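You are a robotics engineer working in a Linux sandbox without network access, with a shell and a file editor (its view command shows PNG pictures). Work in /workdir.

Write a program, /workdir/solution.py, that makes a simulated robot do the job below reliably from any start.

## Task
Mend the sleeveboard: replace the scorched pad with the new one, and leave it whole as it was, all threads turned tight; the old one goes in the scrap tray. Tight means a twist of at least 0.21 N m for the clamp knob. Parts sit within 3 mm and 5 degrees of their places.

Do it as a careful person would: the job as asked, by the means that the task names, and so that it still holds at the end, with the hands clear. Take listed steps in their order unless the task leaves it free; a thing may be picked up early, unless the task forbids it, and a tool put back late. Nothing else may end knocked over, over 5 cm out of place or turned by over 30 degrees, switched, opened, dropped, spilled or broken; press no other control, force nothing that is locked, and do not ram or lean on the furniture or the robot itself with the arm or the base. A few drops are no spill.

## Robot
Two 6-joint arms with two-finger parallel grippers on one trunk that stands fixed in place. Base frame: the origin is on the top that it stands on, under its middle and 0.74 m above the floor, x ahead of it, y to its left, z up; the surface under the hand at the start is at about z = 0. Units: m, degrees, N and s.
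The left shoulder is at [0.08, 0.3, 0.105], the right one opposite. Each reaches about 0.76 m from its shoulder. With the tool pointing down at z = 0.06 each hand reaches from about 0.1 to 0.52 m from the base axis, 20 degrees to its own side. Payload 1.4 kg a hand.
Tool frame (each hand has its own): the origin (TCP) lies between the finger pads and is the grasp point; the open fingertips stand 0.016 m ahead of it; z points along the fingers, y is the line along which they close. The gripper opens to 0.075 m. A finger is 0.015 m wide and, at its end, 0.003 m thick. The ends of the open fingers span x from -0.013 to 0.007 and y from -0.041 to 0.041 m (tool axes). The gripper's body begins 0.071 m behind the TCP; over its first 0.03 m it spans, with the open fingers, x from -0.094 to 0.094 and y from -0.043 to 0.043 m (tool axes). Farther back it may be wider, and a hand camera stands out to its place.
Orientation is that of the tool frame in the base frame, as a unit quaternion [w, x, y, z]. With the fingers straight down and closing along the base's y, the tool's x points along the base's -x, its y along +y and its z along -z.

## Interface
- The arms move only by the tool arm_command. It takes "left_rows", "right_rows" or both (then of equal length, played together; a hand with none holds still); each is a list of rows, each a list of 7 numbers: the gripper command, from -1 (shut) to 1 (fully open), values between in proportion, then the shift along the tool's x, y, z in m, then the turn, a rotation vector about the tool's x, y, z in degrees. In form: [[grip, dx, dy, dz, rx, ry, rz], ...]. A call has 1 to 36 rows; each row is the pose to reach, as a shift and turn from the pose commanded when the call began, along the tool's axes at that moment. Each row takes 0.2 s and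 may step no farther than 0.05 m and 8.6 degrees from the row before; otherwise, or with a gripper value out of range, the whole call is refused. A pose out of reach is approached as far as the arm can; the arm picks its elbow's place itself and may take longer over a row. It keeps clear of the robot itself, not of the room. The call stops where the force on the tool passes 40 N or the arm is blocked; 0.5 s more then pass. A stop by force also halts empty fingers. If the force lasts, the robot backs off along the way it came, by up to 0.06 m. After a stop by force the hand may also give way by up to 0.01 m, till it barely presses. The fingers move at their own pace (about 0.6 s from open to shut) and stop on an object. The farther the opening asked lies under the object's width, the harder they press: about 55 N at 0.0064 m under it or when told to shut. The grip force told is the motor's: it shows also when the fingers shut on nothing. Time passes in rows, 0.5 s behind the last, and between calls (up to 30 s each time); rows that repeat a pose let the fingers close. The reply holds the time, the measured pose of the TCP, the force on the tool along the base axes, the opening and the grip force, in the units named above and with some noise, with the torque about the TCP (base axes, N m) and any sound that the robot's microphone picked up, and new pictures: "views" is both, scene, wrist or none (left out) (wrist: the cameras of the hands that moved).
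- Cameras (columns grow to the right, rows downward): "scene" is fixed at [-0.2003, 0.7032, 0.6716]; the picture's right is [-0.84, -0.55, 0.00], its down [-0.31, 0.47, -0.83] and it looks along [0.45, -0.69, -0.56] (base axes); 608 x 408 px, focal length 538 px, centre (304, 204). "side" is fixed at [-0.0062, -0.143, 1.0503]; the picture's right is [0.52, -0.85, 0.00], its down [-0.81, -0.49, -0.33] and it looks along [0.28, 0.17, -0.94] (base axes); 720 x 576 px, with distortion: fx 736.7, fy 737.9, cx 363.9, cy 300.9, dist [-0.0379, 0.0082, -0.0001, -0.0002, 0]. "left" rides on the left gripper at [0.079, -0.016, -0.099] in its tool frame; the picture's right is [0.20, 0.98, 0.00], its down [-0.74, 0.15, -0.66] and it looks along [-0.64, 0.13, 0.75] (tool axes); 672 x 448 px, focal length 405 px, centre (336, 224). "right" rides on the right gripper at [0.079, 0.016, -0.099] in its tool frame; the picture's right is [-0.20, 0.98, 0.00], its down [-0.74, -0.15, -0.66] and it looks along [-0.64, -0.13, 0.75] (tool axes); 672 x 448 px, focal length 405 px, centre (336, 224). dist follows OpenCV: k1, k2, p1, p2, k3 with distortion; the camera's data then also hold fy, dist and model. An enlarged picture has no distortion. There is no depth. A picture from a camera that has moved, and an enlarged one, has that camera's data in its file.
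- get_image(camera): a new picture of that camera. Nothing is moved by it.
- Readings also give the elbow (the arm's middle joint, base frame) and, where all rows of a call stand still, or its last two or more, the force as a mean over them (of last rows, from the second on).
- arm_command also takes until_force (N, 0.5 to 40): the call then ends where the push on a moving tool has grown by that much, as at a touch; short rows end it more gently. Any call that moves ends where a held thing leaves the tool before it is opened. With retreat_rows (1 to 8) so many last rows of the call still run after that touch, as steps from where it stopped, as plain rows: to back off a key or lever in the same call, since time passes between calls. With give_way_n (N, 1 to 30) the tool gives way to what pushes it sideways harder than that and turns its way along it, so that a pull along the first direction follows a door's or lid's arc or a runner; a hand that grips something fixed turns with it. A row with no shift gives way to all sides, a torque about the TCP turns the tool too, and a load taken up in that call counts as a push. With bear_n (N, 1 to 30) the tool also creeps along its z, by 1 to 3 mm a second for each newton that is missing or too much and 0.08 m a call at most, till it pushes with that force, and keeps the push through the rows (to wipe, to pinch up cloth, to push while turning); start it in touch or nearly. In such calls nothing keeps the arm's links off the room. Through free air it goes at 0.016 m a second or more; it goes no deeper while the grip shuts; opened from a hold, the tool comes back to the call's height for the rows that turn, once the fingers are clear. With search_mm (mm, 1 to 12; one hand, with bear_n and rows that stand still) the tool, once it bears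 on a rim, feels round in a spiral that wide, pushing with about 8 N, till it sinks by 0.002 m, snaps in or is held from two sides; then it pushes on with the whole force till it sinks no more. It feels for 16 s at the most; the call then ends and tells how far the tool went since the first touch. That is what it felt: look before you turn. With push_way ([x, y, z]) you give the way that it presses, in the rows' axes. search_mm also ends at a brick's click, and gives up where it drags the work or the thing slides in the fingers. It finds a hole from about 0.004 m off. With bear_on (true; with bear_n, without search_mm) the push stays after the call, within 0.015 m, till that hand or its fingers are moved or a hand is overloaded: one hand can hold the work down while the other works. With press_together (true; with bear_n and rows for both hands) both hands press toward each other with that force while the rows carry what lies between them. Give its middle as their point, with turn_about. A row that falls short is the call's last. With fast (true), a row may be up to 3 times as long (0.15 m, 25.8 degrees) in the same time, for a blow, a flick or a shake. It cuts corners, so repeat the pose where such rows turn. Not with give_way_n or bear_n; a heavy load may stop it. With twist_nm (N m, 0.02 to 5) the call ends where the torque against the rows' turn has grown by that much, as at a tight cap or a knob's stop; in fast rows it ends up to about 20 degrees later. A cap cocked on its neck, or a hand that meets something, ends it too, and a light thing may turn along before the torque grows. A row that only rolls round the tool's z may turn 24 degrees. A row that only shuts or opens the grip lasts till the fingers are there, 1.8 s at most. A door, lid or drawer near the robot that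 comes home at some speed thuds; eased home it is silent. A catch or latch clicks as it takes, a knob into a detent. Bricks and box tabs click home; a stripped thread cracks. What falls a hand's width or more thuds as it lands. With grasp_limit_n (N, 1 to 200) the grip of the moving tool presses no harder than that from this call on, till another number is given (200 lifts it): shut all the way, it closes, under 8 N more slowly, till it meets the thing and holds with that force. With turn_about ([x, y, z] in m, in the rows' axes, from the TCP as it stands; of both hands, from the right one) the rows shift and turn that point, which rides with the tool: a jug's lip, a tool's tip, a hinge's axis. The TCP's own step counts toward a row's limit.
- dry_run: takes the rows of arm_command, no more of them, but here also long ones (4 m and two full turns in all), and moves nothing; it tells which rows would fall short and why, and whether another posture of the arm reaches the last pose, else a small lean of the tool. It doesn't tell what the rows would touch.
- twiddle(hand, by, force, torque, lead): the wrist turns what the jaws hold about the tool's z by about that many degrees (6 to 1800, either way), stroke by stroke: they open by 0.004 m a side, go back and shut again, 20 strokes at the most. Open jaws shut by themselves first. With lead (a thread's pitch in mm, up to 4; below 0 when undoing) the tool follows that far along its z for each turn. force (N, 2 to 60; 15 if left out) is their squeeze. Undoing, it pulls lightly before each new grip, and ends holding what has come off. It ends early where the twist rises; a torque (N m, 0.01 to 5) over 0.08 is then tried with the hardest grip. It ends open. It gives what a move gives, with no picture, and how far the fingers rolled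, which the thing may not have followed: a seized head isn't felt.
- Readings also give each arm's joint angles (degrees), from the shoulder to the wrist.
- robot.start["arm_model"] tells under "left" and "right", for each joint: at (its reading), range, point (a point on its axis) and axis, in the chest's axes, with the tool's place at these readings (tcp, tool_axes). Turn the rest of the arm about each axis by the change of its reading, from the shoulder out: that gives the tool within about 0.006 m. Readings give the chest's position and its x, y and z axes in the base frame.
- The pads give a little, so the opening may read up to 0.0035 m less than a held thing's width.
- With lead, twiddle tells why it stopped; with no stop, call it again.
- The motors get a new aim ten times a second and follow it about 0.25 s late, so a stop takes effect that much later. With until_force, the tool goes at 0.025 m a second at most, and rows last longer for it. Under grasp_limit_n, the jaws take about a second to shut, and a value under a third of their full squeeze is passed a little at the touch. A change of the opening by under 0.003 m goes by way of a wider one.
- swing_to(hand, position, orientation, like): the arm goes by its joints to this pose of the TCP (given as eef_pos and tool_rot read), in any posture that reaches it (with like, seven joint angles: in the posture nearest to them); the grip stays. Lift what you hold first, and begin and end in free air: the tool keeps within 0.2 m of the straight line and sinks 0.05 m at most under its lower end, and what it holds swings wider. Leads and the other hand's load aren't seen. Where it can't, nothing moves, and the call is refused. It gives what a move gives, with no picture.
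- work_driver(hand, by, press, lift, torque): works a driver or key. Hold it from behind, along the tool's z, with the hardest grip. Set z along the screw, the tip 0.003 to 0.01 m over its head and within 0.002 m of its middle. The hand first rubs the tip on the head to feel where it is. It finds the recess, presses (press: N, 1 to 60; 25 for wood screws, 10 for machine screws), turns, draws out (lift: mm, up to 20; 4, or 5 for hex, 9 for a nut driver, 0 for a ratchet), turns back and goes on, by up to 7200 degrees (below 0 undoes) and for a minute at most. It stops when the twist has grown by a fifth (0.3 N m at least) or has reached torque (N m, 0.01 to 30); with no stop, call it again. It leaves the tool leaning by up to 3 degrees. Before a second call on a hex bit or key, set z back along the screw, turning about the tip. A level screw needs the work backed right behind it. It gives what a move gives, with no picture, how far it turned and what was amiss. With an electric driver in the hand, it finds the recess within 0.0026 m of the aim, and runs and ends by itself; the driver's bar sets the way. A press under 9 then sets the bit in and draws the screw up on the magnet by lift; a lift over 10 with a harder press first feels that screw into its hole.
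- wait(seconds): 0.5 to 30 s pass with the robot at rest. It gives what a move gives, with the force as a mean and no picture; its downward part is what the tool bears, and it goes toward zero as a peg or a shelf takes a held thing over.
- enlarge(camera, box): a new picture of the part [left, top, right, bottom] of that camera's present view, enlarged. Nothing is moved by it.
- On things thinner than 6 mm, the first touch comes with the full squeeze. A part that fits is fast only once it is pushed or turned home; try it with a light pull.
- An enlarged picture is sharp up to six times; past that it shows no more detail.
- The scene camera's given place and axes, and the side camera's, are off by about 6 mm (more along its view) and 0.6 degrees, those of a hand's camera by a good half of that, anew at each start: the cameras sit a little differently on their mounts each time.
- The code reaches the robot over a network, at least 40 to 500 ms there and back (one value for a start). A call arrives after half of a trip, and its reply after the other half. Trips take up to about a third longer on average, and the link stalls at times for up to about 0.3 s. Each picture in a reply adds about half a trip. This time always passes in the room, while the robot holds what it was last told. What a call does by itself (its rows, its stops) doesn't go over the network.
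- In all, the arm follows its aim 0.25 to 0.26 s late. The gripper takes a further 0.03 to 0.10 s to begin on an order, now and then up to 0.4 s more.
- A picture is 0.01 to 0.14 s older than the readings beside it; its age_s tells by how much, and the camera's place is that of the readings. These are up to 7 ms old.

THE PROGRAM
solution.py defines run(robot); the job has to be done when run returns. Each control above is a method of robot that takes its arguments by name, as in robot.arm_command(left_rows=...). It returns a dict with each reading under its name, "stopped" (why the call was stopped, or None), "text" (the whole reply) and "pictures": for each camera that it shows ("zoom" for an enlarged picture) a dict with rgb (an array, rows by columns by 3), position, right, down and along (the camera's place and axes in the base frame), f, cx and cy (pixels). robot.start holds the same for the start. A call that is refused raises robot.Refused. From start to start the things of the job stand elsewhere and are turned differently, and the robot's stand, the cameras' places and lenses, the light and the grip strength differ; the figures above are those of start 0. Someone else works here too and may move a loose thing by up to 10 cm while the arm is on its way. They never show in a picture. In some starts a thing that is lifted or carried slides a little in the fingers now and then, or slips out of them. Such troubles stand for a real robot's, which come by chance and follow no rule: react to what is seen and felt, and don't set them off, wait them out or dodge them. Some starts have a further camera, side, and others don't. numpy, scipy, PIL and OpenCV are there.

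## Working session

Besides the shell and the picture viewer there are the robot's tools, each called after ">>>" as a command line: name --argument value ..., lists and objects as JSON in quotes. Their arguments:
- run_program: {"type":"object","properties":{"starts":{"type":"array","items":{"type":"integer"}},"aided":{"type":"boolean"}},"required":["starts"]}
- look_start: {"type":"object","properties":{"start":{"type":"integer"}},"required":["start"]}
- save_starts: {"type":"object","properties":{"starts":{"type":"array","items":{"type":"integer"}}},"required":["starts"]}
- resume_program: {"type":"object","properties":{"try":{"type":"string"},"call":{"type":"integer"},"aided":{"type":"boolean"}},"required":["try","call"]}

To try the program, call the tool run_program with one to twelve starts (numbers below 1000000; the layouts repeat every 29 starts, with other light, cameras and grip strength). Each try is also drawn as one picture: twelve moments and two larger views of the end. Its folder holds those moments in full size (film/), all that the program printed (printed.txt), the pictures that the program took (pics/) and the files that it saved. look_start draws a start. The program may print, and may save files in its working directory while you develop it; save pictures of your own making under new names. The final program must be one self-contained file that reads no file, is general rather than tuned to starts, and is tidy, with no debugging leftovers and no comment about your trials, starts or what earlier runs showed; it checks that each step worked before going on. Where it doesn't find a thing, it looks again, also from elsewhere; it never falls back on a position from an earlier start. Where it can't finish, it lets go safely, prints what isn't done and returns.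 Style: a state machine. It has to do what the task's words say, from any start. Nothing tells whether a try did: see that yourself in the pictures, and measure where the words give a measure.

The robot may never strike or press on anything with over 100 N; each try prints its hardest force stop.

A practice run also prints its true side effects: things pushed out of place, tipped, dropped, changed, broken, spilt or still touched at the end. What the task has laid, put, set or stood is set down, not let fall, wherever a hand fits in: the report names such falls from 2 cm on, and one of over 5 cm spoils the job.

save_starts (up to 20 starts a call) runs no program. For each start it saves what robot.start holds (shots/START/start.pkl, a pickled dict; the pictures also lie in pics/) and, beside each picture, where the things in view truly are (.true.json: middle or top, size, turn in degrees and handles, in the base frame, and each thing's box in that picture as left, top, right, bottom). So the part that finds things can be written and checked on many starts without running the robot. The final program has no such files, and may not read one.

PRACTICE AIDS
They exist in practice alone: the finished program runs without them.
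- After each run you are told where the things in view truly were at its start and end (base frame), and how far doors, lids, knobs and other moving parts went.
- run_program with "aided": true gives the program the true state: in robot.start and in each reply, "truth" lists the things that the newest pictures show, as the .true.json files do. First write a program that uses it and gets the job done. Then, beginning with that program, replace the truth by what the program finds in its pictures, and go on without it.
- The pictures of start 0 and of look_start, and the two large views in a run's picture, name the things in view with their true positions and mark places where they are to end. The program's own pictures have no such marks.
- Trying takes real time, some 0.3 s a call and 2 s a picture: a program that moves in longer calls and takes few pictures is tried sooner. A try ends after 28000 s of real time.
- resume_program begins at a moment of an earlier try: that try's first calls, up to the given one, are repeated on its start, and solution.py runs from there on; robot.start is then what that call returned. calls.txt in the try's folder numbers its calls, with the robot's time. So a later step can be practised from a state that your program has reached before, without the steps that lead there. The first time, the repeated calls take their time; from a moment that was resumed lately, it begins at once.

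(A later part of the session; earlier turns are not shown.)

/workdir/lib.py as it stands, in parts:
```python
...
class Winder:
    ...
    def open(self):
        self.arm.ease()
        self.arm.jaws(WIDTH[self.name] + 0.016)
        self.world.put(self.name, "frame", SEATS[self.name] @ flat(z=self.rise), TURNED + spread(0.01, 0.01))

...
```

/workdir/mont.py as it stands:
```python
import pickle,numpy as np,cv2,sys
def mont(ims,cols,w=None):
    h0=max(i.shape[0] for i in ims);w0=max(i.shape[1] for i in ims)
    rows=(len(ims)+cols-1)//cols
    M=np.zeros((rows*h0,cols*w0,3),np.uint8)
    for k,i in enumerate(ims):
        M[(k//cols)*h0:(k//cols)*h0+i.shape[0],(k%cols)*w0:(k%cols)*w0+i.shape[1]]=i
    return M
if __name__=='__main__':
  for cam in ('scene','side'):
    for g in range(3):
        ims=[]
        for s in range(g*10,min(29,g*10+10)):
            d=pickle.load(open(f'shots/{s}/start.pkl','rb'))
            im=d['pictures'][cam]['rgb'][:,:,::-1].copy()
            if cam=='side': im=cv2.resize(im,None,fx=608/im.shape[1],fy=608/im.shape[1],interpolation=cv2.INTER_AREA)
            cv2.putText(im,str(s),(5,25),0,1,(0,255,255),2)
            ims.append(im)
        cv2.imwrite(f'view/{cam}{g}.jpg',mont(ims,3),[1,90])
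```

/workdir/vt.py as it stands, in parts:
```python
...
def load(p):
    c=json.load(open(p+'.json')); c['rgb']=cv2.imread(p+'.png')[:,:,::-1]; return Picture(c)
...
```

```bash
cd /workdir; cat src/80_hands.py src/85_knobs.py src/88_job.py
```

```text
# ---------------------------------------------------------------- handling things

REST = 35
SEATS = {"plate": flat(0.1, 0, PAD_TOP), **dict.fromkeys(PADS, flat(0.1, 0, WOOD_TOP)),
         **{knob: flat(x, 0, PLATE_TOP) for knob, x in zip(KNOBS, STUDS)}}
SEATED = spread(np.array([0.5, 0.5, 0.2]), np.array([0.1, 0.1, 0.7]))
GRIPPED = spread(np.array([1.0, 0.25, 0.8]), np.array([0.4, 1.5, 0.4]))
LAID = RESTING + spread(np.array([1.5, 1.5, 0]), np.array([0, 0, 1]))
PUSH = 0.004
PECKS = np.array([(0, 0), (0, 0), (0, 2), (0, -2), (2, 0), (-2, 0), (2, 2), (-2, -2), (2, -2), (-2, 2)]) * MM


class Hands:
    """What the two arms can do: go, look, search, take, lay down and slip over the studs."""

    def __init__(self, robot):
        self.world = World()
        self.arms = [Arm(robot, self.world, side) for side in ("left", "right")]
        self.eyes = Eyes(robot, self.world)
        self.plan = Planner(self.world, self.eyes)

    def travel(self, arm, T, within=0.004):
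        if arm.off(T) > 0.015 and not arm.play(self.plan.route(arm, arm.joints(T))) and arm.stopped != "out of reach":
            raise Trouble(f"the {arm.side} arm was stopped: {arm.stopped}")
        arm.reach(T, within)

    def rest(self, arm):
        if arm.off(lookout(arm, REST)) > 0.04:
            self.travel(arm, lookout(arm, REST))

    def go(self, arm, T, within=0.004):
        """Goes to a pose, with the other arm out of the way."""
        for other in self.arms:
            if other is not arm:
                self.rest(other)
        self.travel(arm, T, within)

    def rise(self, arm, lift):
        arm.reach(above(arm, arm.tool, lift), 0.003, step=0.008)

    def look(self, arm, *names):
        """Follows these things with a hand's camera; tells of each whether it is there, or None if that doesn't show."""
        view = self.eyes.view(arm.side)
        there = {name: self.eyes.track(view, name) for name in names if self.world.known(name)}
        self.eyes.note_table(view)
        return there

    def sight(self, arm, name, *others):
        """Makes sure of a thing with a hand's camera, after the others have helped to place that camera."""
        if self.look(arm, *others, name).get(name):
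            return
        if self.world.parents[name] is None:
            self.world.forget(name)
        raise Trouble(f"the {name} is not where it was")

    def nearest_arms(self, name):
        place = self.world.place(name)[:3, 3]
        return sorted(self.arms, key=lambda arm: np.linalg.norm(place - arm.chain.foot) + bool(arm.held))

    def visit(self, name):
        """Takes a hand's camera to where it sees a thing well; gives that arm, or None."""
        for arm in self.nearest_arms(name):
            tool = self.plan.vantage(arm, name)
            if tool is not None:
                self.go(arm, tool, 0.008)
                return arm
        return None

    def lookouts(self, name):
        """Brings the hands' cameras to one lookout after the other, the nearest to a thing's last place first."""
        last = self.world.place(name)[:2, 3]
        stops = [(arm, lookout(arm, outward, roll)) for arm in self.arms if not arm.held
                 for outward, roll in ((-70, 0), (-35, 0), (0, 0), (35, 0), (70, 0), (-20, 95), (-20, -95), (20, 95), (20, -95))]
        for arm, tool in sorted(stops, key=lambda stop: np.linalg.norm(carry(stop[1], (-0.14, 0, 0.17))[:2] - last)):
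            self.go(arm, tool, 0.01)
            yield arm

    def search(self, name):
        """Finds a thing with all cameras, from more and more places, and makes sure of it from near by."""
        world, eyes = self.world, self.eyes
        for arm in itertools.chain([None], self.lookouts(name)):
            views = eyes.overviews() + ([eyes.view(arm.side)] if arm else [])
            if eyes.find(views, name):
                arm = self.visit(name)
                if arm and eyes.find([eyes.view(arm.side), *eyes.overviews()], name):
                    arm = self.visit(name)
                    if arm and self.look(arm, name)[name]:
                        return
                world.forget(name)
        raise Trouble(f"the {name} is nowhere to be seen")

    def locate(self, *names):
        for name in names:
            if not self.world.known(name):
                self.search(name)

    def holds(self, arm, name):
        return -0.0045 < arm.opening - WIDTH[name] < 0.002

    def hover(self, arm, name, grasp):
        """Brings the open fingers over a thing and looks until they stand right above the grasp."""
        over = lambda: above(arm, self.world.place(name) @ grasp, LIFT[name])
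        arm.jaws(WIDTH[name] + (0.016 if name in KNOBS else 0.019))
        for _ in range(3):
            self.go(arm, over(), 0.001)
            self.sight(arm, name, "frame")
            if arm.off(over()) < 0.004:
                return
        raise Trouble(f"the {name} does not keep its place")

    def descend(self, arm, name, grasp):
        tool = self.world.place(name) @ grasp
        arm.straight(above(arm, tool, 0.6 * LIFT[name]), 0.008)
        if self.lower(arm, tool, 0) > 0.0025:
            raise Trouble(f"the fingers meet something beside the {name}")
        arm.reach(tool, 0.0007)

    def lower(self, arm, T, push=PUSH):
        """Goes down to a pose and pushes a little; halts where something holds the hand up. Gives the height left."""
        start = arm.tool
        fall = start[2, 3] - T[2, 3] + push
        for left in np.linspace(fall, 0, int(fall / 0.007) + 2)[1:]:
            aim = shifted(T, Z * (left - push))
            if not arm.straight(aim, 0.003, free=False) or arm.tool[2, 3] - aim[2, 3] > 0.0028:
                break
        return arm.tool[2, 3] - T[2, 3]

    def take_over(self, arm, name):
        """From now on the thing rides in this hand."""
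        T = inv(squared(name, inv(self.world.place(name)) @ arm.tool))
        self.world.put(name, arm.side, T, in_hand(T, GRIPPED))

    def check_hold(self, arm, *others):
        name = arm.held
        if not self.holds(arm, name):
            raise Trouble(f"the {name} has left the fingers")
        self.sight(arm, name, *others)

    def take(self, arm, name, grasp):
        self.hover(arm, name, grasp)
        self.descend(arm, name, grasp)
        arm.jaws(0)
        if not self.holds(arm, name):
            raise Trouble(f"the fingers did not close on the {name}")
        self.take_over(arm, name)
        if not arm.straight(above(arm, arm.tool, LIFT[name]), 0.005, free=False):
            raise Trouble(f"the {name} could not be lifted: {arm.stopped}")
        self.check_hold(arm)

    def destination(self, arm, goal):
        """The pose that a goal wants for the held thing, as the hand holds it now."""
        cost, poses = goal(arm, inv(self.world.local(arm.held))[None])
        if not np.isfinite(cost[0]):
            raise Trouble(f"the {arm.held} does not lie right in the fingers")
        return poses[0]

    def let_go(self, arm, parent, T, cov):
        """Opens the hand, which has just set its thing down at T in the parent's frame, and sees it lie there."""
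        name = arm.held
        arm.ease()
        arm.jaws(WIDTH[name] + 0.016)
        self.world.put(name, parent, T, cov)
        self.rise(arm, LIFT[name])
        self.sight(arm, name, "frame")

    def lay(self, arm, T, on=None):
        """Lays the held thing down at T in the frame of the tray, or on the table."""
        world, name = self.world, arm.held
        tool = lambda: world.place(on) @ T @ inv(world.local(name))
        self.go(arm, above(arm, tool(), LIFT[name]), 0.002)
        self.check_hold(arm)
        if on:
            self.sight(arm, on)
        arm.reach(above(arm, tool(), LIFT[name]), 0.002)
        arm.straight(shifted(tool(), 0.025 * Z), 0.008)
        if self.lower(arm, tool(), 1.5 * PUSH) > 0.005:
            raise Trouble(f"something is in the way under the {name}")
        now = world.place(name)
        self.let_go(arm, None, flat(*now[:2, 3], T[2, 3], yaw_of(now)), LAID)

    def slip_on(self, arm, seat):
        """Lowers the held pad or plate over the studs, to its seat in the frame of the board."""
        world, name = self.world, arm.held
        over = STUD_TOP - seat[2, 3]
        tool = lambda z, peck=(0, 0): world.place("frame") @ flat(*peck, z) @ seat @ inv(world.local(name))
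        self.go(arm, tool(LIFT[name]), 0.002)
        for peck in PECKS:
            for gap in (0.008, 0.003):
                self.check_hold(arm)
                self.sight(arm, "frame")
                arm.reach(tool(over + gap, peck), 0.0005)
            if self.lower(arm, tool(over - 0.006, peck), 0) < 0.0028 and self.lower(arm, tool(0)) < 0.0025:
                return self.let_go(arm, "frame", seat, SEATED)
            arm.straight(shifted(arm.tool, Z * (tool(over + 0.008)[2, 3] - arm.tool[2, 3])), 0.005, free=False)
        raise Trouble(f"the {name} does not go over the studs")


# ---------------------------------------------------------------- turning a knob

FREE_RISE = STUD_TOP - PLATE_TOP
TURN_GRIP = 30
TURNED = spread(np.array([0.1, 0.1, 0.5]), np.array([0.05, 0.05, 0]))


class Winder:
    """Turns a knob on its stud, stroke by stroke. Rise is the knob's height over its seat."""

    def __init__(self, hands, arm, name, grasp):
        self.hands, self.world, self.arm, self.name, self.grasp = hands, hands.world, arm, name, grasp
        cost, self.low, self.high = hands.plan.strokes(arm, name, self.world.place("frame") @ SEATS[name], grasp[None])[:, 0]
        if not np.isfinite(cost):
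            raise Trouble(f"the {arm.side} hand has no room to turn the {name}")
        self.rise = 0.0

    def tool(self, yaw, rise):
        return self.world.place("frame") @ SEATS[self.name] @ flat(z=rise, yaw=yaw) @ self.grasp

    def yaw(self):
        yaw, middle = yaw_of(inv(self.world.place("frame")) @ self.arm.tool @ inv(self.grasp)), (self.low + self.high) / 2
        return middle + wrap(yaw - middle)

    def swing(self, to, step, pitch=0.0, **options):
        """Carries the hand round the stud; tells whether it got there."""
        start = self.yaw()
        yaws = np.linspace(start, to, int(abs(to - start) / step) + 2)[1:]
        rises = np.clip(self.rise + (yaws - start) / (2 * np.pi) * pitch, 0, FREE_RISE)
        done = self.arm.play(self.arm.joints(self.tool(yaws, rises)), not pitch, fast=bool(step > 8 * DEG), **options)
        self.rise = np.clip(self.rise + (self.yaw() - start) / (2 * np.pi) * pitch, 0, FREE_RISE)
        return done

    def shut(self):
        self.arm.jaws(0, TURN_GRIP)
        if not self.hands.holds(self.arm, self.name):
            raise Trouble(f"the fingers did not close on the {self.name}")

    def open(self):
        self.arm.ease()
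        self.arm.jaws(WIDTH[self.name] + 0.016)
        self.world.put(self.name, "frame", SEATS[self.name] @ flat(z=self.rise), TURNED + spread(0.01, 0.01))

    def measure(self):
        """Looks at the board, and at how high the knob stands."""
        self.hands.sight(self.arm, self.name, "frame")
        self.rise = max(0.0, self.world.local(self.name)[2, 3] - PLATE_TOP)

    def begin(self, yaw):
        """Puts the open fingers round the knob."""
        self.world.put(self.name, "frame", pose(self.world.local(self.name)[:3, 3]), TURNED + spread(0.1, 0.01))
        self.hands.hover(self.arm, self.name, flat(yaw=yaw) @ self.grasp)
        self.hands.descend(self.arm, self.name, flat(yaw=yaw) @ self.grasp)
        self.measure()

    def back_to(self, yaw):
        if not self.swing(yaw, 20 * DEG):
            raise Trouble(f"the open hand was stopped at the {self.name}: {self.arm.stopped}")
        self.measure()
        self.arm.reach(self.tool(yaw, self.rise), 0.0008)

    def comes_off(self):
        """Pulls lightly at the knob, and lifts it off if it follows."""
        arm, start = self.arm, self.arm.tool
        for lift in (0.0045, 0.009):
            arm.straight(above(arm, start, lift), 0.003, free=False)
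            if arm.tool[2, 3] - start[2, 3] < lift - 0.002:
                arm.straight(start, 0.003, free=False)
                return False
        return True

    def undo(self):
        self.begin(self.low)
        for _ in range(int(4000 * DEG / (self.high - self.low))):
            self.shut()
            if not self.swing(self.high, 14 * DEG, PITCH):
                raise Trouble(f"the {self.name} does not turn: {self.arm.stopped}")
            if self.rise > FREE_RISE - 0.0008 and self.comes_off():
                T = inv(self.grasp)
                self.world.put(self.name, self.arm.side, T, in_hand(T, GRIPPED))
                self.arm.jaws(0)
                self.hands.rise(self.arm, 0.018)
                return self.hands.check_hold(self.arm, "frame")
            self.open()
            self.back_to(self.low)
        raise Trouble(f"the {self.name} does not come off")


# ---------------------------------------------------------------- the job

IN_TRAY = flat(z=TRAY_FLOOR, yaw=np.array([0, np.pi])) @ flat(0.0975)


class Job:
    """The state machine. Each state does one step, checks it and gives the next state."""

    def __init__(self, robot):
        self.robot, self.hands = robot, Hands(robot)
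        self.world, self.plan = self.hands.world, self.hands.plan
        self.mishaps, self.scrapped = 0, False
        for name, (x, y) in {"frame": (0.2, 0), "tray": (0.4, 0), "new pad": (0.3, 0.3)}.items():
            self.world.put(name, LOST, flat(x, y), spread(1, 1))
        for name in ("old pad", "plate", *KNOBS):
            self.world.put(name, "frame", SEATS[name], spread(0.25, 0.15))

    def run(self):
        state = self.rise
        while state:
            state = self.step(state)

    def step(self, state):
        return state()

    def rise(self):
        for arm in self.hands.arms:
            self.hands.rise(arm, 0.05)
            arm.reach(lookout(arm, 0), 0.01, step=0.025)
            self.hands.rest(arm)
        return self.find_board

    def find_board(self):
        eyes = self.hands.eyes
        for arm in self.hands.lookouts("frame"):
            if eyes.find([*eyes.overviews(), eyes.view(arm.side)], "frame"):
                return self.calibrate
        raise Trouble("the sleeveboard is nowhere to be seen")

    def calibrate(self):
        hands = self.hands
        for arm in hands.nearest_arms("frame"):
            out = self.world.place("frame")[:2, 3] - arm.chain.foot[:2]
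            hands.go(arm, lookout(arm, arm.outward * np.arctan2(out[1], out[0]) / DEG), 0.01)
            hands.sight(arm, "frame")
            for roll in (0, -70, 70):
                tool = self.plan.vantage(arm, "frame", roll * DEG)
                if tool is not None:
                    hands.go(arm, tool, 0.008)
                    hands.sight(arm, "frame")
            for outward, roll in ((-35, 0), (0, 0), (10, -95 * arm.outward), (REST, 0)):
                hands.go(arm, lookout(arm, outward, roll), 0.01)
                hands.look(arm, "frame")
        return self.find_rest

    def find_rest(self):
        self.hands.locate("tray", "new pad")
        return self.choose

    def choose(self):
        """The next step, from where the parts are."""
        on_board = self.world.children("frame")
        if "old pad" in on_board:
            for knob in KNOBS:
                if knob in on_board:
                    return partial(self.undo_knob, knob)
            if "plate" in on_board:
                return self.remove_plate
        if not self.scrapped:
            return self.scrap_pad
        for part in ("new pad", "plate"):
            if part not in on_board:
                return partial(self.fit_part, part)
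        for knob in KNOBS:
            if knob not in on_board:
                return partial(self.fit_knob, knob)
        return None

    def winder(self, knob):
        """A winder with the arm and the grasp that turn this knob best."""
        grasps, against = grasps_of(knob)
        seat = self.world.place("frame") @ SEATS[knob]
        costs = np.array([self.plan.strokes(arm, knob, seat, grasps)[0] + against for arm in self.hands.arms])
        a, k = np.unravel_index(costs.argmin(), costs.shape)
        return Winder(self.hands, self.hands.arms[a], knob, grasps[k])

    def put_aside(self, arm):
        self.hands.lay(arm, self.hands.destination(arm, self.plan.onto_table(arm.held)))

    def fetch(self, name, goal):
        """Takes a thing in the hand that can bring it to its goal, and gives that arm; if need be, both hands take part."""
        for _ in range(3):
            self.hands.locate(name)
            arm, grasp, between = self.plan.transfer(name, goal)
            self.hands.take(arm, name, grasp)
            if between is None:
                return arm
            self.hands.lay(arm, between)
        raise Trouble(f"the {name} does not get within reach of its place")

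    def undo_knob(self, knob):
        winder = self.winder(knob)
        winder.undo()
        self.put_aside(winder.arm)
        return self.choose

    def remove_plate(self):
        self.put_aside(self.fetch("plate", self.plan.onto_table("plate")))
        return self.choose

    def scrap_pad(self):
        self.hands.locate("tray")
        tray = self.world.place("tray")
        goal = self.plan.onto("old pad", tray @ IN_TRAY)
        arm = self.fetch("old pad", goal)
        self.hands.lay(arm, inv(tray) @ self.hands.destination(arm, goal), "tray")
        self.scrapped = True
        return self.choose

    def fit_part(self, name):
        goal = self.plan.onto(name, alike(name, self.world.place("frame") @ SEATS[name]))
        arm = self.fetch(name, goal)
        turn = yaw_of(inv(self.world.place("frame")) @ self.hands.destination(arm, goal))
        self.hands.slip_on(arm, SEATS[name] @ flat(yaw=np.pi * round(turn / np.pi)))
        return self.choose

    def fit_knob(self, knob):
        return None


def run(robot):
    Job(robot).run()
```

```bash
cd /workdir; cat devtail.py; cat solution.py; cat build.sh; cat vt.py; cat t12.py t13.py; cat pv.py
```

```text
# dev instrumentation: logging against truth, pickling for resume
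import pickle,time,os,json,sys
import lib
from lib import *
REAL=None;TRUTH={};CALLS=[0];CLOCK=[0.];LAST=[None];T0=time.time()
class Proxy:
    def __getstate__(s): return {}
    @property
    def start(s): return REAL.start
    @property
    def Refused(s): return REAL.Refused
    def __getattr__(s,k):
        if k.startswith('__'): raise AttributeError(k)
        def call(**kw):
            CALLS[0]+=1;r=getattr(REAL,k)(**kw);CLOCK[0]=r.get('clock',CLOCK[0]);LAST[0]=r
            if r.get('truth'):
                got={}
                for t in r['truth']:
                    if 'centre' in t and not any(u['centre']==t['centre'] for u in got.get(t['name'],[])): got.setdefault(t['name'],[]).append(t)
                TRUTH.clear();TRUTH.update(got)
            if k=='arm_command':
                tx=r['text']
                if r['stopped'] or any(w in tx for w in('reach','short','sound','Sound','heard','thud','click')): log('   !!',r['stopped'],tx[:420].replace('\n',' | '))
            return r
        return call
def log(*a): print('[%d %.0fs]'%(CALLS[0],CLOCK[0]),*a,flush=True)
TN={'frame':('sleeveboard frame',(0,0,.06)),'old pad':('scorched pad',(-.0975,0,.008)),'new pad':('new pad',(-.0975,0,.008)),'plate':('clamp plate',(0,0,.006)),'tray':('scrap tray',(0,0,.0125)),KNOBS[0]:('clamp knob',(0,0,.009)),KNOBS[1]:('clamp knob',(0,0,.009))}
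def err(W,n):
    tn,off=TN[n]
    if tn not in TRUTH: return ''
    T=W.place(n);p=carry(T,off);t=min(TRUTH[tn],key=lambda t:np.linalg.norm(p-t['centre']))
    d=(p-t['centre'])*1e3;dy=wrap(yaw_of(T)-t.get('yaw',0)*DEG)/DEG
    if n in('plate','tray'): dy=(dy+90)%180-90
    return 'err %.1f %.1f %.1f yaw %.1f tilt %.1f/%s'%(*d,0 if n in KNOBS else dy,tilt_of(T)/DEG,t.get('tilt'))
FITS=[];OBS=[]
_fit=lib.fit_shape
def fit_shape2(*a,**k):
    f=_fit(*a,**k);FITS.append(f);return f
lib.fit_shape=fit_shape2
_track=Eyes.track
def track(s,view,name):
    FITS.clear();W=s.world;b=inv(W.place(view.camera))@W.place(name);t=time.process_time();r=_track(s,view,name);d=untwist(inv(b)@inv(W.place(view.camera))@W.place(name))
    if r is not None: log('  track',view.camera[:-7],name,r,' '.join('%.2f/%d'%(f.share,f.n) for f in FITS),'moved %.1fmm %.1fdeg'%(np.linalg.norm(d[:3])*1e3,np.linalg.norm(d[3:])/DEG),err(W,name),'%.1fs'%(time.process_time()-t))
    if r and view.camera[:-7] in W.arms:
        A=W.arms[view.camera[:-7]];f=max(FITS,key=lambda f:f.share);OBS.append(dict(call=CALLS[0],side=A.side,name=name,q=A.q,slack=A.slack,T=f.T,info=f.information,pull=f.pull,share=f.share,n=f.n,truth=dict(TRUTH),parent=W.parents[name],mount=W.local(view.camera),held=A.held));pickle.dump((OBS,{k:a.chain for k,a in W.arms.items()}),open('obs.pkl','wb'))
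    if r is not None and (r is False or max(f.share for f in FITS)<.7):
        import vt;os.makedirs('dbg',exist_ok=True);cv2.imwrite('dbg/%04d_%s_%s.jpg'%(CALLS[0],view.camera[:-7],name.replace(' ','')),vt.draw(view.picture,FITS[:1],tag=name))
    return r
Eyes.track=track
def wrapm(cls,m,fmt=None):
    f=getattr(cls,m)
    def g(s,*a,**k):
        t=time.process_time();r=f(s,*a,**k)
        log(' ',m,*[x if isinstance(x,str) else x.side for x in a if isinstance(x,(str,Arm))],fmt(s,a,r) if fmt else '','cpu %.1f'%(time.process_time()-t));return r
    setattr(cls,m,g)
wrapm(Eyes,'find',lambda s,a,r:'%s %s'%(r,err(s.world,a[1]) if r else ''))
wrapm(Hands,'travel',lambda s,a,r:'to %s off %.1f'%((a[1][:3,3]*1e3).round(),a[0].off(a[1])*1e3))
wrapm(Hands,'lower',lambda s,a,r:'left %.1f side %s F %s'%(r*1e3,((a[0].tool[:2,3]-a[1][:2,3])*1e3).round(1),a[0].force))
wrapm(Arm,'jaws',lambda s,a,r:'%s %.1f'%(s.side,s.opening*1e3))
wrapm(Planner,'transfer',lambda s,a,r:'%s x %.0f lean %.0f %s'%(r[0].side,r[1][0,3]*1e3,np.arccos(-r[1][2,2])/DEG,'RELAY' if r[2] is not None else ''))
wrapm(Winder,'swing',lambda s,a,r:'%s yaw %.0f (%.0f..%.0f) rise %.2f off %s F %s T %s'%(r,s.yaw()/DEG,s.low/DEG,s.high/DEG,s.rise*1e3,(untwist(inv(s.tool(s.yaw(),s.rise))@s.arm.tool)[:3]*1e3).round(1),s.arm.force,s.arm.torque))
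wrapm(Winder,'measure',lambda s,a,r:'rise %.2f true %s'%(s.rise*1e3,[t['centre'][2] for t in TRUTH.get('clamp knob',[])]))
wrapm(Winder,'comes_off',lambda s,a,r:'%s F %s'%(r,s.arm.force))
SENDS=[];_send=Arm.send
def send(s,aims,passed=(),**o):
    a0,q0=s.aim.copy(),s.q.copy();r=_send(s,aims,passed,**o);SENDS.append(dict(call=CALLS[0],side=s.side,aim0=a0,q0=q0,aims=np.array(aims),q=s.q,aim=s.aim,o=o,held=s.held,F=s.force,T=s.torque,ok=r,caller=[f.name for f in __import__('traceback').extract_stack()[-7:-1]]));return r
Arm.send=send
def dump_map(J,tag):
    E=J.hands.eyes;h=J.plan.heights();im=np.dstack([E.bare/np.maximum(E.seen,1e-3)*(E.seen>.08),np.clip(h/.14,0,1),E.seen])*255
    os.makedirs('dbg',exist_ok=True);cv2.imwrite('dbg/map_%s.png'%tag,cv2.resize(np.ascontiguousarray(im.transpose(1,0,2)[::-1,::-1]).astype(np.uint8),None,fx=2,fy=2,interpolation=0))
_step=Job.step
STOP=[None]
def step(s,state):
    nm=getattr(state,'__name__',None) or state.func.__name__+' '+str(state.args)
    log('STATE',nm,'wall %.0f'%(time.time()-T0));os.makedirs('st',exist_ok=True)
    pickle.dump((s,state),open('st/%d.pkl'%CALLS[0],'wb'))
    if STOP[0] and STOP[0](nm): dump_map(s,'end');return None
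    return _step(s,state)
Job.step=step
def begin(robot,resume=None,stop=None):
    global REAL;REAL=robot;STOP[0]=stop
    if resume:
        J,state=pickle.load(open(resume,'rb'));CALLS[0]=int(os.path.basename(resume)[:-4]);return J,state
    J=Job(Proxy());return J,J.rise
def go(robot,resume=None,stop=None):
    J,state=begin(robot,resume,stop)
    try:
        while state: state=J.step(state)
    finally:
        pickle.dump(SENDS,open('sends.pkl','wb'));dump_map(J,'end');log('END wall %.0f'%(time.time()-T0),[(a.error/DEG).round(1) for a in J.hands.arms])
    return J
import sys; sys.path.insert(0,'/workdir')
import devtail
def run(robot):
    try: devtail.go(robot)
    except Exception:
        import traceback;devtail.log(traceback.format_exc()[-700:])
    print('\n'*3000)
#!/bin/bash
cd /workdir; cat src/[0-8]*.py > lib.py
from lib import *
import json,time,pickle
from mont import mont
def load(p):
    c=json.load(open(p+'.json')); c['rgb']=cv2.imread(p+'.png')[:,:,::-1]; return Picture(c)
def draw(pic,fits,guess=None,tag=''):
    im=np.ascontiguousarray(pic.rgb[:,:,::-1].astype(np.uint8))
    if guess is not None:
        for p in guess: cv2.circle(im,tuple(int(v*16) for v in p),8,(255,0,255),-1,16,4)
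    for f in fits:
        if f.n==0: continue
        e=f.edges;good=(np.abs(f.miss)<1.2)&(f.weight>.3)
        for p,g in zip(e.pixels,good.any(1)): cv2.circle(im,tuple(int(v*16) for v in p),16,(0,255,0) if g else (0,0,255),-1,16,4)
    cv2.putText(im,tag+' '+' '.join('%.2f/%d'%(f.share,f.n) for f in fits),(4,16),0,.55,(0,255,255),1)
    return im
MOUNT={h:pose((0.079,0.0164*s,-0.0996),Rotation.from_matrix(np.array([[-.203*s,.979,0],[-.738,-.153*s,-.657],[-.644,-.133*s,.754]]).T).as_matrix()) for h,s in(('left',-1),('right',1))}
def union(parts):
    S=Shape()
    for sh,T in parts:
        e=sh.edges.copy();e[:,:3]=carry(T,e[:,:3]);e[:,3:6]=e[:,3:6]@T[:3,:3].T;e[:,6]+=len(S.planes)
        S.edges=np.vstack([S.edges,e]);S.paints+=sh.paints
        for pl in sh.planes:
            n=pl[:,:3]@T[:3,:3].T;S.planes.append(np.c_[n,pl[:,3]-n@T[:3,3]])
    return S
FULL=union([(SHAPES['frame'],np.eye(4)),(SHAPES['old pad'],flat(.1,0,.085)),(SHAPES['plate'],flat(.1,0,.101)),(SHAPES['first knob'],flat(.07,0,.113)),(SHAPES['first knob'],flat(.13,0,.113))])
def camcov(T,sh,tu):
    A=adjoint(inv(T)@pose((0,0,.125)));return A@spread(sh,tu)@A.T
from vt import *
from tools_truth import truth
import sys
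class Fake: pass
def setup(s):
    R=Fake();R.start=pickle.load(open(f'shots/{s}/start.pkl','rb'));W=World();A={h:Arm(R,W,h) for h in('left','right')};E=Eyes(R,W)
    return R,W,A,E
if __name__=='__main__':
  for s in map(int,sys.argv[1:]):
    R,W,A,E=setup(s);T=truth(s);V=[View(W,c,R.start['pictures'][c]) for c in R.start['pictures'] if c!='side' or s%2==0];o='%d '%s
    for n,p in(('old pad',flat(.1,0,.085)),('plate',flat(.1,0,.101)),(KNOBS[0],flat(.07,0,.113)),(KNOBS[1],flat(.13,0,.113))): W.put(n,'frame',p,spread(.05,.05))
    for n,tn,off in(('frame','sleeveboard frame',0),('tray','scrap tray',0),('new pad','new pad',.0975)):
        t=time.time()
        if n=='frame': W.put('frame',None,flat(5,5),spread(1,1))
        ok=E.find(V,n);o+='| %s %s %.1fs '%(n,ok,time.time()-t)
        if ok and tn in T:
            e=untwist(inv(flat(*T[tn][0]['centre'][:2],0,T[tn][0]['yaw']*DEG)@flat(off))@W.place(n));o+='%5.0f %5.0f %5.0f '%(e[0]*1e3,e[1]*1e3,e[5]/DEG)
        if n=='frame' and not ok: W.put('frame',None,flat(5,5),spread(1,1))
    print(o,flush=True)
from t12 import *
for s in map(int,sys.argv[1:]):
    R,W,A,E=setup(s);T=truth(s);P=Planner(W,E);t0=time.time()
    g=lambda n:flat(*T[n][0]['centre'][:2],0,T[n][0]['yaw']*DEG)
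    B=g('sleeveboard frame');W.put('frame',None,B,spread(1,1));W.put('new pad',None,g('new pad')@flat(.0975),spread(1,1))
    tr=g('scrap tray') if 'scrap tray' in T else flat(.42,.05,0,-np.pi/2);W.put('tray',None,tr,spread(1,1))
    m=(GRID[...,0]<.53)&(GRID[...,0]>0)&~((GRID[...,1]<-.3)&(GRID[...,0]>.2));E.seen[:]=1;E.bare[:]=m
    W.put('old pad','frame',flat(.1,0,.085),spread(1,1));o='%2d'%s
    def d(a,G,sp): return ' %s x%4.0f lean%4.0f %s |'%(a.side[0],G[0,3]*1e3,np.degrees(np.arcsin(-G[2,0]))*-1,'RELAY' if sp is not None else '     ')
    try:
        o+=' old'+d(*P.transfer('old pad',P.onto('old pad',tr@flat(0,0,.004,np.array([0,np.pi]))@flat(.0975))))
        W.forget('old pad');goal=P.onto('new pad',(B@flat(.1,0,.085))[None])
        a,G,sp=P.transfer('new pad',goal);o+=' new'+d(a,G,sp)
        if sp is not None:
            W.put('new pad',None,sp,spread(1,1));o+=d(*P.transfer('new pad',goal))
        for x in STUDS:
            gr,ag=grasps_of(KNOBS[0]);c=[P.strokes(a,KNOBS[0],B@flat(x,0,.113),gr) for a in A.values()];tot=np.array([u[0]+ag for u in c]);i,k=np.unravel_index(tot.argmin(),tot.shape)
            o+=' knob %s lean %d sweep %.0f'%('lr'[i],4*k,(c[i][2,k]-c[i][1,k])/DEG)
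    except Trouble as e: o+=str(e)
    print(o,'%.1fs'%(time.time()-t0),flush=True)
import sys,glob,cv2,os
from mont import mont
# usage: pv.py rundir first last [cols] [scale] [filter]
run=sorted(glob.glob('runs/*'+sys.argv[1]+'*'))[-1]; a,b=int(sys.argv[2]),int(sys.argv[3]); cols=int(sys.argv[4]) if len(sys.argv)>4 else 2
sc=float(sys.argv[5]) if len(sys.argv)>5 else 1; fl=sys.argv[6] if len(sys.argv)>6 else ''
ims=[]
for f in sorted(glob.glob(run+'/pics/*.png')):
    n=os.path.basename(f)
    if a<=int(n.split('_')[0])<=b and fl in n and int(n.split('_')[0])>0:
        im=cv2.imread(f); im=cv2.resize(im,None,fx=sc*672/im.shape[1],fy=sc*672/im.shape[1],interpolation=cv2.INTER_AREA); cv2.putText(im,n[:-4],(4,16),0,.5,(0,255,255),1); ims.append(im)
print(run,len(ims)); cv2.imwrite('view/a.jpg',mont(ims,cols),[1,92])
```

View /workdir/start0/pics/000_scene.png

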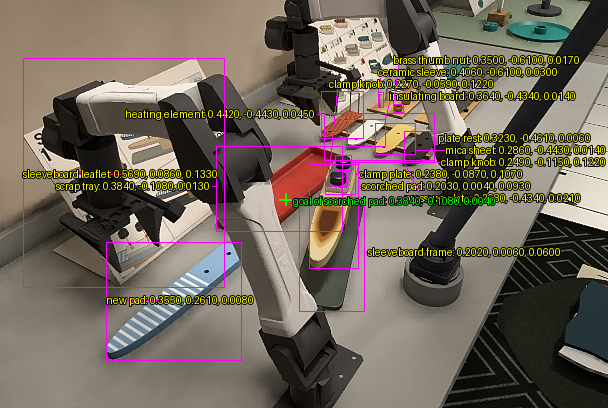

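```bash
cd /workdir; ls runs | tail -12; for r in runs/015*; do echo $r; ls $r/st; grep -v '^$' $r/printed.txt | tail -12 | cut -c1-260; done
```

```text
013_start2
013_start5
013_start9
014_start2
014_start9
015_start0
015_start22
015_start8
x13_start14
x13_start2
x13_start5
x13_start9
runs/015_start0
0.pkl
12.pkl
187.pkl
284.pkl
323.pkl
60.pkl
7.pkl
81.pkl
    while state: state=J.step(state)
                       ~~~~~~^^^^^^^
  File "/workdir/devtail.py", line 78, in step
    return _step(s,state)
  File "/workdir/lib.py", line 1577, in step
    return state()
  File "/workdir/lib.py", line 1669, in scrap_pad
    self.hands.lay(arm, inv(tray) @ self.hands.destination(arm, goal), "tray")
    ~~~~~~~~~~~~~~^^^^^^^^^^^^^^^^^^^^^^^^^^^^^^^^^^^^^^^^^^^^^^^^^^^^^^^^^^^^
  File "/workdir/lib.py", line 1445, in lay
    raise Trouble(f"something is in the way under the {name}")
lib.Trouble: something is in the way under the old pad
runs/015_start22
0.pkl
13.pkl
198.pkl
62.pkl
8.pkl
83.pkl
    while state: state=J.step(state)
                       ~~~~~~^^^^^^^
  File "/workdir/devtail.py", line 78, in step
    return _step(s,state)
  File "/workdir/lib.py", line 1577, in step
    return state()
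  File "/workdir/lib.py", line 1656, in undo_knob
    winder.undo()
    ~~~~~~~~~~~^^
  File "/workdir/lib.py", line 1542, in undo
    raise Trouble(f"the {self.name} does not turn: {self.arm.stopped}")
lib.Trouble: the second knob does not turn: out of reach
runs/015_start8
0.pkl
14.pkl
189.pkl
294.pkl
325.pkl
361.pkl
62.pkl
82.pkl
9.pkl
    return _step(s,state)
  File "/workdir/lib.py", line 1577, in step
    return state()
  File "/workdir/lib.py", line 1677, in fit_part
    self.hands.slip_on(arm, SEATS[name] @ flat(yaw=np.pi * round(turn / np.pi)))
    ~~~~~~~~~~~~~~~~~~^^^^^^^^^^^^^^^^^^^^^^^^^^^^^^^^^^^^^^^^^^^^^^^^^^^^^^^^^^
  File "/workdir/lib.py", line 1458, in slip_on
    self.sight(arm, "frame")
    ~~~~~~~~~~^^^^^^^^^^^^^^
  File "/workdir/lib.py", line 1322, in sight
    raise Trouble(f"the {name} is not where it was")
lib.Trouble: the frame is not where it was
```

```bash
cd /workdir; grep -v '^$' runs/015_start8/printed.txt | sed -n '/STATE scrap_pad/,$p' | cut -c1-200 | head -70; grep '!!' runs/015_start22/printed.txt | cut -c1-600 | tail -2; grep -n 'reach' runs/015_start22/calls.txt | tail -3 | cut -c1-300; tail -3 runs/015_start22/calls.txt | cut -c1-400
```

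```text
[325 521s] STATE scrap_pad wall 389
[325 521s]   transfer old pad left x -15 lean 0  cpu 0.0
[326 522s]   jaws left 75.2 cpu 0.0
[328 531s]   travel left to [212. 105. 152.] off 0.8 cpu 0.4
[330 532s]   track left frame True 0.95/138 0.95/138 moved 0.8mm 0.2deg err -5.9 0.4 -0.2 yaw 0.5 tilt 0.2/0 0.7s
[330 532s]   track left old pad True 0.99/82 moved 0.1mm 0.1deg err -6.3 -0.0 -0.3 yaw 0.4 tilt 0.2/0 0.2s
[336 540s]   lower left left -1.2 side [-0.4  0.9] F [ 0.2 -1.2  2. ] cpu 0.0
[339 543s]   jaws left 55.3 cpu 0.0
[342 546s]   track left old pad True 0.80/95 0.80/95 moved 0.8mm 0.4deg err -6.0 1.5 0.2 yaw 0.2 tilt 0.8/1 0.2s
[344 556s]   travel left to [376. 303.  71.] off 1.7 cpu 0.4
[346 557s]   track left old pad True 0.95/95 0.95/95 moved 0.1mm 0.2deg err -4.9 1.8 -0.2 yaw 0.4 tilt 0.4/1 0.2s
[348 558s]   track left tray True 0.94/31 0.95/31 moved 4.9mm 0.8deg err -5.8 1.2 0.0 yaw 0.4 tilt 0.0/0 0.2s
[356 567s]   lower left left -2.8 side [-0.6 -0.4] F [-0.5 -0.7  3. ] cpu 0.0
[358 569s]   jaws left 72.4 cpu 0.0
[361 572s]   track left frame True 0.72/45 0.75/45 moved 5.0mm 0.6deg err -4.9 0.1 -0.3 yaw 0.3 tilt 0.1/0 0.2s
[361 572s]   track left old pad True 0.99/103 0.99/103 moved 3.3mm 2.3deg err -9.2 1.3 -1.1 yaw 0.2 tilt 0.1/0 0.3s
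[361 572s] STATE choose wall 420
[361 572s] STATE fit_part ('new pad',) wall 420
[361 572s]   transfer new pad left x -62 lean 12  cpu 0.0
[362 574s]   jaws left 75.4 cpu 0.0
[369 584s]   travel left to [ 84. 488.  69.] off 1.4 cpu 0.2
[371 585s]   track left new pad True 0.93/140 0.93/140 moved 3.6mm 0.5deg err -7.4 0.2 0.1 yaw 0.7 tilt 0.1/0 0.3s
[377 592s]   lower left left -0.1 side [-0.4  0.2] F [0.3 0.2 1.8] cpu 0.0
[378 594s]   jaws left 55.2 cpu 0.0
[381 597s]   track left new pad True 0.94/90 0.94/90 moved 1.6mm 0.5deg err -9.6 -0.1 -0.1 yaw 0.7 tilt 0.5/0 0.2s
[384 608s]   travel left to [221. 152. 154.] off 1.0 cpu 0.4
[386 609s]   track left new pad True 0.90/89 0.90/89 moved 0.3mm 0.2deg err -5.8 0.7 0.1 yaw 0.3 tilt 0.1/1 0.2s
[388 610s] END wall 440 [array([-0.4,  0.8, -0.1,  0.6,  1.4, -1.6]), array([ 0.9, -0. , -0.4, -1.4,  1.3,  3.1])]
[388 610s] r/devtail.py", line 88, in go
    while state: state=J.step(state)
                       ~~~~~~^^^^^^^
  File "/workdir/devtail.py", line 78, in step
    return _step(s,state)
  File "/workdir/lib.py", line 1577, in step
    return state()
  File "/workdir/lib.py", line 1677, in fit_part
    self.hands.slip_on(arm, SEATS[name] @ flat(yaw=np.pi * round(turn / np.pi)))
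    ~~~~~~~~~~~~~~~~~~^^^^^^^^^^^^^^^^^^^^^^^^^^^^^^^^^^^^^^^^^^^^^^^^^^^^^^^^^^
  File "/workdir/lib.py", line 1458, in slip_on
    self.sight(arm, "frame")
    ~~~~~~~~~~^^^^^^^^^^^^^^
  File "/workdir/lib.py", line 1322, in sight
    raise Trouble(f"the {name} is not where it was")
lib.Trouble: the frame is not where it was
[248 474s]    !! None clock: 473.6 | left_eef_pos: [0.1204, -0.182, 0.1483] | left_tool_rot: [0.174, 0.34, 0.919, -0.097] | left_wrist_force: [1.2, 3.2, -1.2] | left_wrist_torque: [0.1, -0.12, -0.06] | left_opening: 0.0311 | left_gripper_force: 26.6 | left_joint angles: [83.9, 43.7, 0.0, 38.7, 78.4, 102.8, 41.0] | left_elbow: [0.0823, 0.0985, 0.2954] | left hand out of reach, approached as far as the arm can: row 7 (row 7: the arm would meet the other arm;
246 469.2 s arm_command
247 471.3 s arm_command
248 473.6 s arm_command
```

```bash
cd /workdir; python3 -c "
import cv2
from mont import mont
ims=[cv2.imread('shots/%d/pics/000_%s.png'%(s,c)) for s,c in ((3,'scene'),(11,'scene'),(20,'scene'),(26,'scene'))]
cv2.imwrite('view/a.jpg',mont(ims,2),[1,92])"; ls shots/3 shots/3/pics; ls view | head -50
```

```text
shots/3:
pics
start.pkl

shots/3/pics:
000_left.json
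000_left.png
000_left.true.json
000_right.json
000_right.png
000_right.true.json
000_scene.json
000_scene.png
000_scene.true.json
000_side.json
000_side.png
000_side.true.json
a.jpg
a.png
b.jpg
scene0.jpg
scene1.jpg
scene2.jpg
side0.jpg
side1.jpg
side2.jpg
```

```bash
cd /workdir; cat > t24.py <<'EOF'
import pickle,glob,numpy as np
DEG=np.pi/180
np.set_printoptions(precision=2,suppress=True,linewidth=200)
S=pickle.load(open('runs/015_start8/sends.pkl','rb'))
for s in S:
    if 326<=s['call']<=384:
        a=np.vstack([s['aim0'],s['aims']]);last=a[-1]-a[-2]
        print(s['call'],s['side'][0],'%-8s'%s['caller'][-3][:8],'n%2d'%len(s['aims']),'last',last/DEG,'dq',(s['q']-s['q0'])/DEG,'lag',(s['aim']-s['q'])/DEG,s['F'][2])
EOF
python3 t24.py
```

```text
326 l hover    n 1 last [0. 0. 0. 0. 0. 0.] dq [ 0.02  0.01 -0.04  0.03 -0.   -0.08] lag [ 0.21 -0.74 -0.74  0.44  0.18  0.38] -2.4
327 l g        n22 last [ 5.05 -0.11  2.04  0.69  0.44 -4.5 ] dq [100.54 -21.86   3.07  17.46  -2.16 -53.21] lag [ 0.29 -0.36  0.4   0.59  0.39 -0.64] 0.5
328 l reach    n 1 last [ 0.07  1.23  0.34  0.33  0.04 -0.47] dq [ 0.14  0.45  0.33  0.51  0.17 -0.38] lag [ 0.22  0.42  0.4   0.41  0.25 -0.73] 2.1
331 l descend  n 3 last [-0.03 -0.11  1.61 -1.59 -0.05 -0.04] dq [-0.15 -0.13  4.71 -4.15 -0.29 -0.48] lag [-0.27 -0.66  0.63 -0.48 -0.19 -0.38] 1.7
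332 l lower    n 3 last [ 0.   -0.11  0.53 -0.67  0.06  0.13] dq [-0.01 -0.33  1.68 -2.13  0.33  0.42] lag [-0.26 -0.66  0.55 -0.34  0.22  0.25] 1.1
333 l lower    n 2 last [ 0.01  0.    0.62 -0.6  -0.08 -0.01] dq [-0.05 -0.22  1.46 -1.38 -0.21 -0.04] lag [-0.19 -0.44  0.42 -0.3  -0.14  0.28] 0.2
334 l lower    n 2 last [ 0.02  0.13  0.54 -0.58  0.56  0.03] dq [ 0.13  0.17  1.51 -1.2   0.17  0.03] lag [-0.28  0.5   0.2  -0.43  0.28  0.3 ] -0.2
335 l lower    n 2 last [ 0.59  0.07  0.42 -0.64 -0.05  0.02] dq [ 0.13  0.2   0.99 -1.34 -0.21  0.13] lag [ 0.22  0.35  0.49 -0.43 -0.08  0.18] 1.7
336 l lower    n 2 last [ 0.01  0.01  0.55 -0.64  0.06 -0.6 ] dq [ 0.08  0.    1.43 -1.41  0.23 -0.09] lag [ 0.17  0.37  0.3  -0.35  0.28 -0.37] 2.0
337 l reach    n 1 last [-0.83  0.02 -1.38  0.88 -0.58  0.01] dq [-0.46  0.08 -0.52  0.42 -0.34 -0.14] lag [-0.2   0.31 -0.55  0.12  0.04 -0.23] -1.1
338 l reach    n 1 last [ 0.83 -1.03  1.38 -0.89  0.59  0.65] dq [ 0.31 -0.16  0.23 -0.41  0.16  0.15] lag [ 0.33 -0.56  0.59 -0.37  0.47  0.28] 1.0
339 l take     n 1 last [0. 0. 0. 0. 0. 0.] dq [-0.06  0.08  0.15  0.   -0.03 -0.07] lag [ 0.39 -0.64  0.44 -0.37  0.5   0.34] 0.5
340 l take     n10 last [-0.01  0.11 -1.23  1.12  0.   -0.01] dq [ -0.54   0.05 -10.74  10.03   0.08  -0.28] lag [-0.04  0.51 -1.11  1.24  0.39 -0.24] -2.8
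343 l g        n36 last [-0.45  0.46  2.81 -1.09  1.89  1.48] dq [-64.35  10.16   0.9  -14.25  -1.55 122.75] lag [-0.33  0.5  -0.03 -0.11 -0.42  0.35] -0.4
344 l g        n 2 last [-0.45  0.46  2.81 -1.09  1.89  1.48] dq [-1.02  1.21  4.69 -1.67  3.44  3.05] lag [-0.32  0.28  0.28 -0.38 -0.47  0.34] 0.4
349 l reach    n 1 last [ 1.   -1.33  0.04 -0.02 -1.    0.25] dq [ 0.38 -0.11  0.05 -0.13 -0.43  0.3 ] lag [ 0.35 -0.98  0.3  -0.33 -0.96  0.34] -0.6
350 l reach    n 1 last [ 0.02 -0.42 -0.01  0.55 -0.49 -0.01] dq [ 0.11 -0.32  0.18 -0.14 -0.36 -0.04] lag [ 0.26 -1.09  0.11  0.37 -1.08  0.38] -1.4
351 l lay      n 3 last [-0.04  0.42  1.26 -1.69 -0.04  0.01] dq [-0.5   1.15  3.84 -4.99 -0.    0.15] lag [-0.27  0.24  0.37 -0.45 -1.2   0.25] 0.4
352 l lower    n 3 last [ 0.97  0.13  0.34 -0.46 -0.   -0.06] dq [ 0.45  0.42  0.99 -1.32 -0.07 -0.12] lag [ 0.29  0.2   0.41 -0.52 -1.13 -0.43] 1.5
353 l lower    n 3 last [-0.92  0.13  0.33 -0.49  0.03 -0.02] dq [-0.6   0.43  1.34 -1.68  0.09 -0.28] lag [-0.06  0.21  0.04 -0.23 -0.42 -0.16] -1.1
354 l lower    n 2 last [ 0.1   0.22  0.31 -0.59  0.02  0.1 ] dq [ 0.43  0.38  0.75 -1.25  0.23  0.27] lag [ 0.45  0.29  0.24 -0.38 -0.62  0.27] 0.4
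355 l lower    n 3 last [ 0.03  0.19  0.26 -0.44 -0.06 -0.03] dq [ 0.26  0.5   0.71 -1.19 -0.16 -0.06] lag [ 0.19  0.3   0.43 -0.59 -1.22 -0.39] 0.6
356 l lower    n 3 last [-0.05  0.2   0.31 -0.51 -0.   -0.01] dq [-0.35  0.2   0.67 -0.87 -0.   -0.03] lag [-0.41  0.62  0.64 -1.11 -1.2  -0.38] 3.0
357 l lay      n 1 last [ 0.28 -0.5  -0.45  0.89  0.6   0.19] dq [-0.05 -0.08  0.05 -0.04 -0.09 -0.05] lag [-0.09  0.2   0.14 -0.19 -0.51 -0.14] 2.1
358 l let_go   n 1 last [0. 0. 0. 0. 0. 0.] dq [-0.03 -0.05  0.03  0.44 -0.03 -0.03] lag [-0.06  0.25  0.11 -0.63 -0.48 -0.11] 2.5
359 l reach    n 7 last [ 0.01 -0.32 -1.23  1.55 -0.    0.01] dq [ 0.   -3.57 -7.41 10.53 -0.22  0.01] lag [-0.02 -0.6  -0.9   0.68 -0.26 -0.08] -0.5
362 l hover    n 1 last [0. 0. 0. 0. 0. 0.] dq [ 0.03  0.04 -0.58  0.7   0.02  0.03] lag [-0.05 -0.55 -0.4   0.13 -0.26 -0.11] -1.4
363 l g        n14 last [-5.51 -1.01  2.31 -0.13 -1.32 -6.37] dq [ -59.2   -11.52   15.67    4.92    6.74 -115.09] lag [ 0.11 -0.71  0.62 -0.34 -0.31  0.03] 0.9
364 l reach    n 1 last [0.91 0.01 0.61 0.04 0.95 0.38] dq [ 0.4  -0.14  0.64 -0.02  0.33  0.12] lag [ 0.63 -0.57  0.59 -0.29  0.31  0.29] 1.1
365 l reach    n 1 last [ 0.28  0.95 -0.04  1.02  0.63 -0.05] dq [0.41 0.07 0.22 0.26 0.58 0.01] lag [0.5  0.32 0.33 0.47 0.36 0.23] 0.2
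366 l reach    n 1 last [-0.85  0.08 -1.49 -1.02  0.05 -0.26] dq [-0.21  0.02 -0.56 -0.13  0.13  0.02] lag [-0.15  0.38 -0.6  -0.42  0.28 -0.05] -0.9
367 l reach    n 1 last [-0.26  0.06  1.49 -0.08 -0.78 -0.08] dq [-0.29 -0.05  0.85 -0.4  -0.19 -0.07] lag [-0.11  0.49  0.04 -0.09 -0.32 -0.06] 1.0
368 l reach    n 1 last [ 0.03  0.11 -1.18  0.89  0.78 -0.01] dq [-0.09  0.21 -0.48  0.57  0.36 -0.01] lag [ 0.01  0.39 -0.66  0.22  0.1  -0.06] -1.6
369 l reach    n 1 last [ 0.95 -1.2  -0.07 -0.57 -0.68 -0.  ] dq [ 0.79 -0.09 -0.26  0.   -0.19  0.14] lag [ 0.18 -0.72 -0.47 -0.34 -0.39 -0.2 ] -0.8
372 l descend  n 3 last [-0.17  0.45  1.17 -1.54  0.11 -0.09] dq [-1.03  0.93  3.36 -4.52  0.1  -0.41] lag [ 0.06  0.68  0.28 -0.4   0.33  0.09] 2.0
373 l lower    n 3 last [ 0.06  0.24  0.31 -0.41  0.06  0.04] dq [ 0.37  0.82  0.93 -1.19  0.26  0.05] lag [ 0.32  0.56  0.3  -0.45  0.26  0.37] 2.1
374 l lower    n 3 last [ 0.01  0.15  0.32 -0.52 -0.03  0.02] dq [ 0.01  0.58  0.9  -1.31 -0.15  0.  ] lag [ 0.2   0.54  0.34 -0.66 -0.32  0.34] 1.2
375 l lower    n 3 last [ 0.    0.16  0.32 -0.6   0.67  0.01] dq [ 0.02  0.78  0.96 -1.68  0.24  0.04] lag [ 0.17  0.37  0.28 -0.51  0.14  0.28] 2.3
376 l lower    n 2 last [-0.01  0.17  0.43 -0.83 -0.1  -0.02] dq [-0.02  0.56  0.92 -1.69 -0.42 -0.07] lag [ 0.18  0.44  0.24 -0.36 -0.17  0.31] 1.5
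377 l lower    n 2 last [-0.02  0.22  0.4  -0.75  0.1   0.  ] dq [ 0.07  0.63  0.71 -1.44  0.38  0.09] lag [ 0.08  0.5   0.37 -0.46  0.15  0.2 ] 1.8
378 l take     n 1 last [0. 0. 0. 0. 0. 0.] dq [-0.14  0.21 -0.13  0.16 -0.05 -0.02] lag [ 0.22  0.29  0.5  -0.62  0.21  0.23] 1.7
379 l take     n10 last [ 0.02 -0.33 -0.83  1.16 -0.    0.02] dq [ 0.36 -4.18 -7.22 11.28 -0.06  0.24] lag [ 0.17 -0.87 -0.72  0.78  0.23  0.25] -3.8
382 l g        n36 last [ 2.57  2.92  0.42  0.74 -1.5   2.58] dq [ 77.81 -29.27  -6.05   8.12 -13.45 122.8 ] lag [ 0.18  0.16  0.3  -0.26 -0.72  0.32] -2.4
383 l g        n 4 last [ 2.57  2.92  0.42  0.74 -1.5   2.58] dq [ 9.97 11.24  1.6   2.02 -6.43  9.95] lag [ 0.52  0.07  0.39  0.09 -0.74  0.73] -0.3
384 l reach    n 1 last [ 0.34 -0.87  0.09  0.35 -0.02  0.4 ] dq [ 0.57 -0.17  0.14  0.42  0.04  0.52] lag [ 0.29 -0.64  0.34  0.02 -0.8   0.61] -1.2
```

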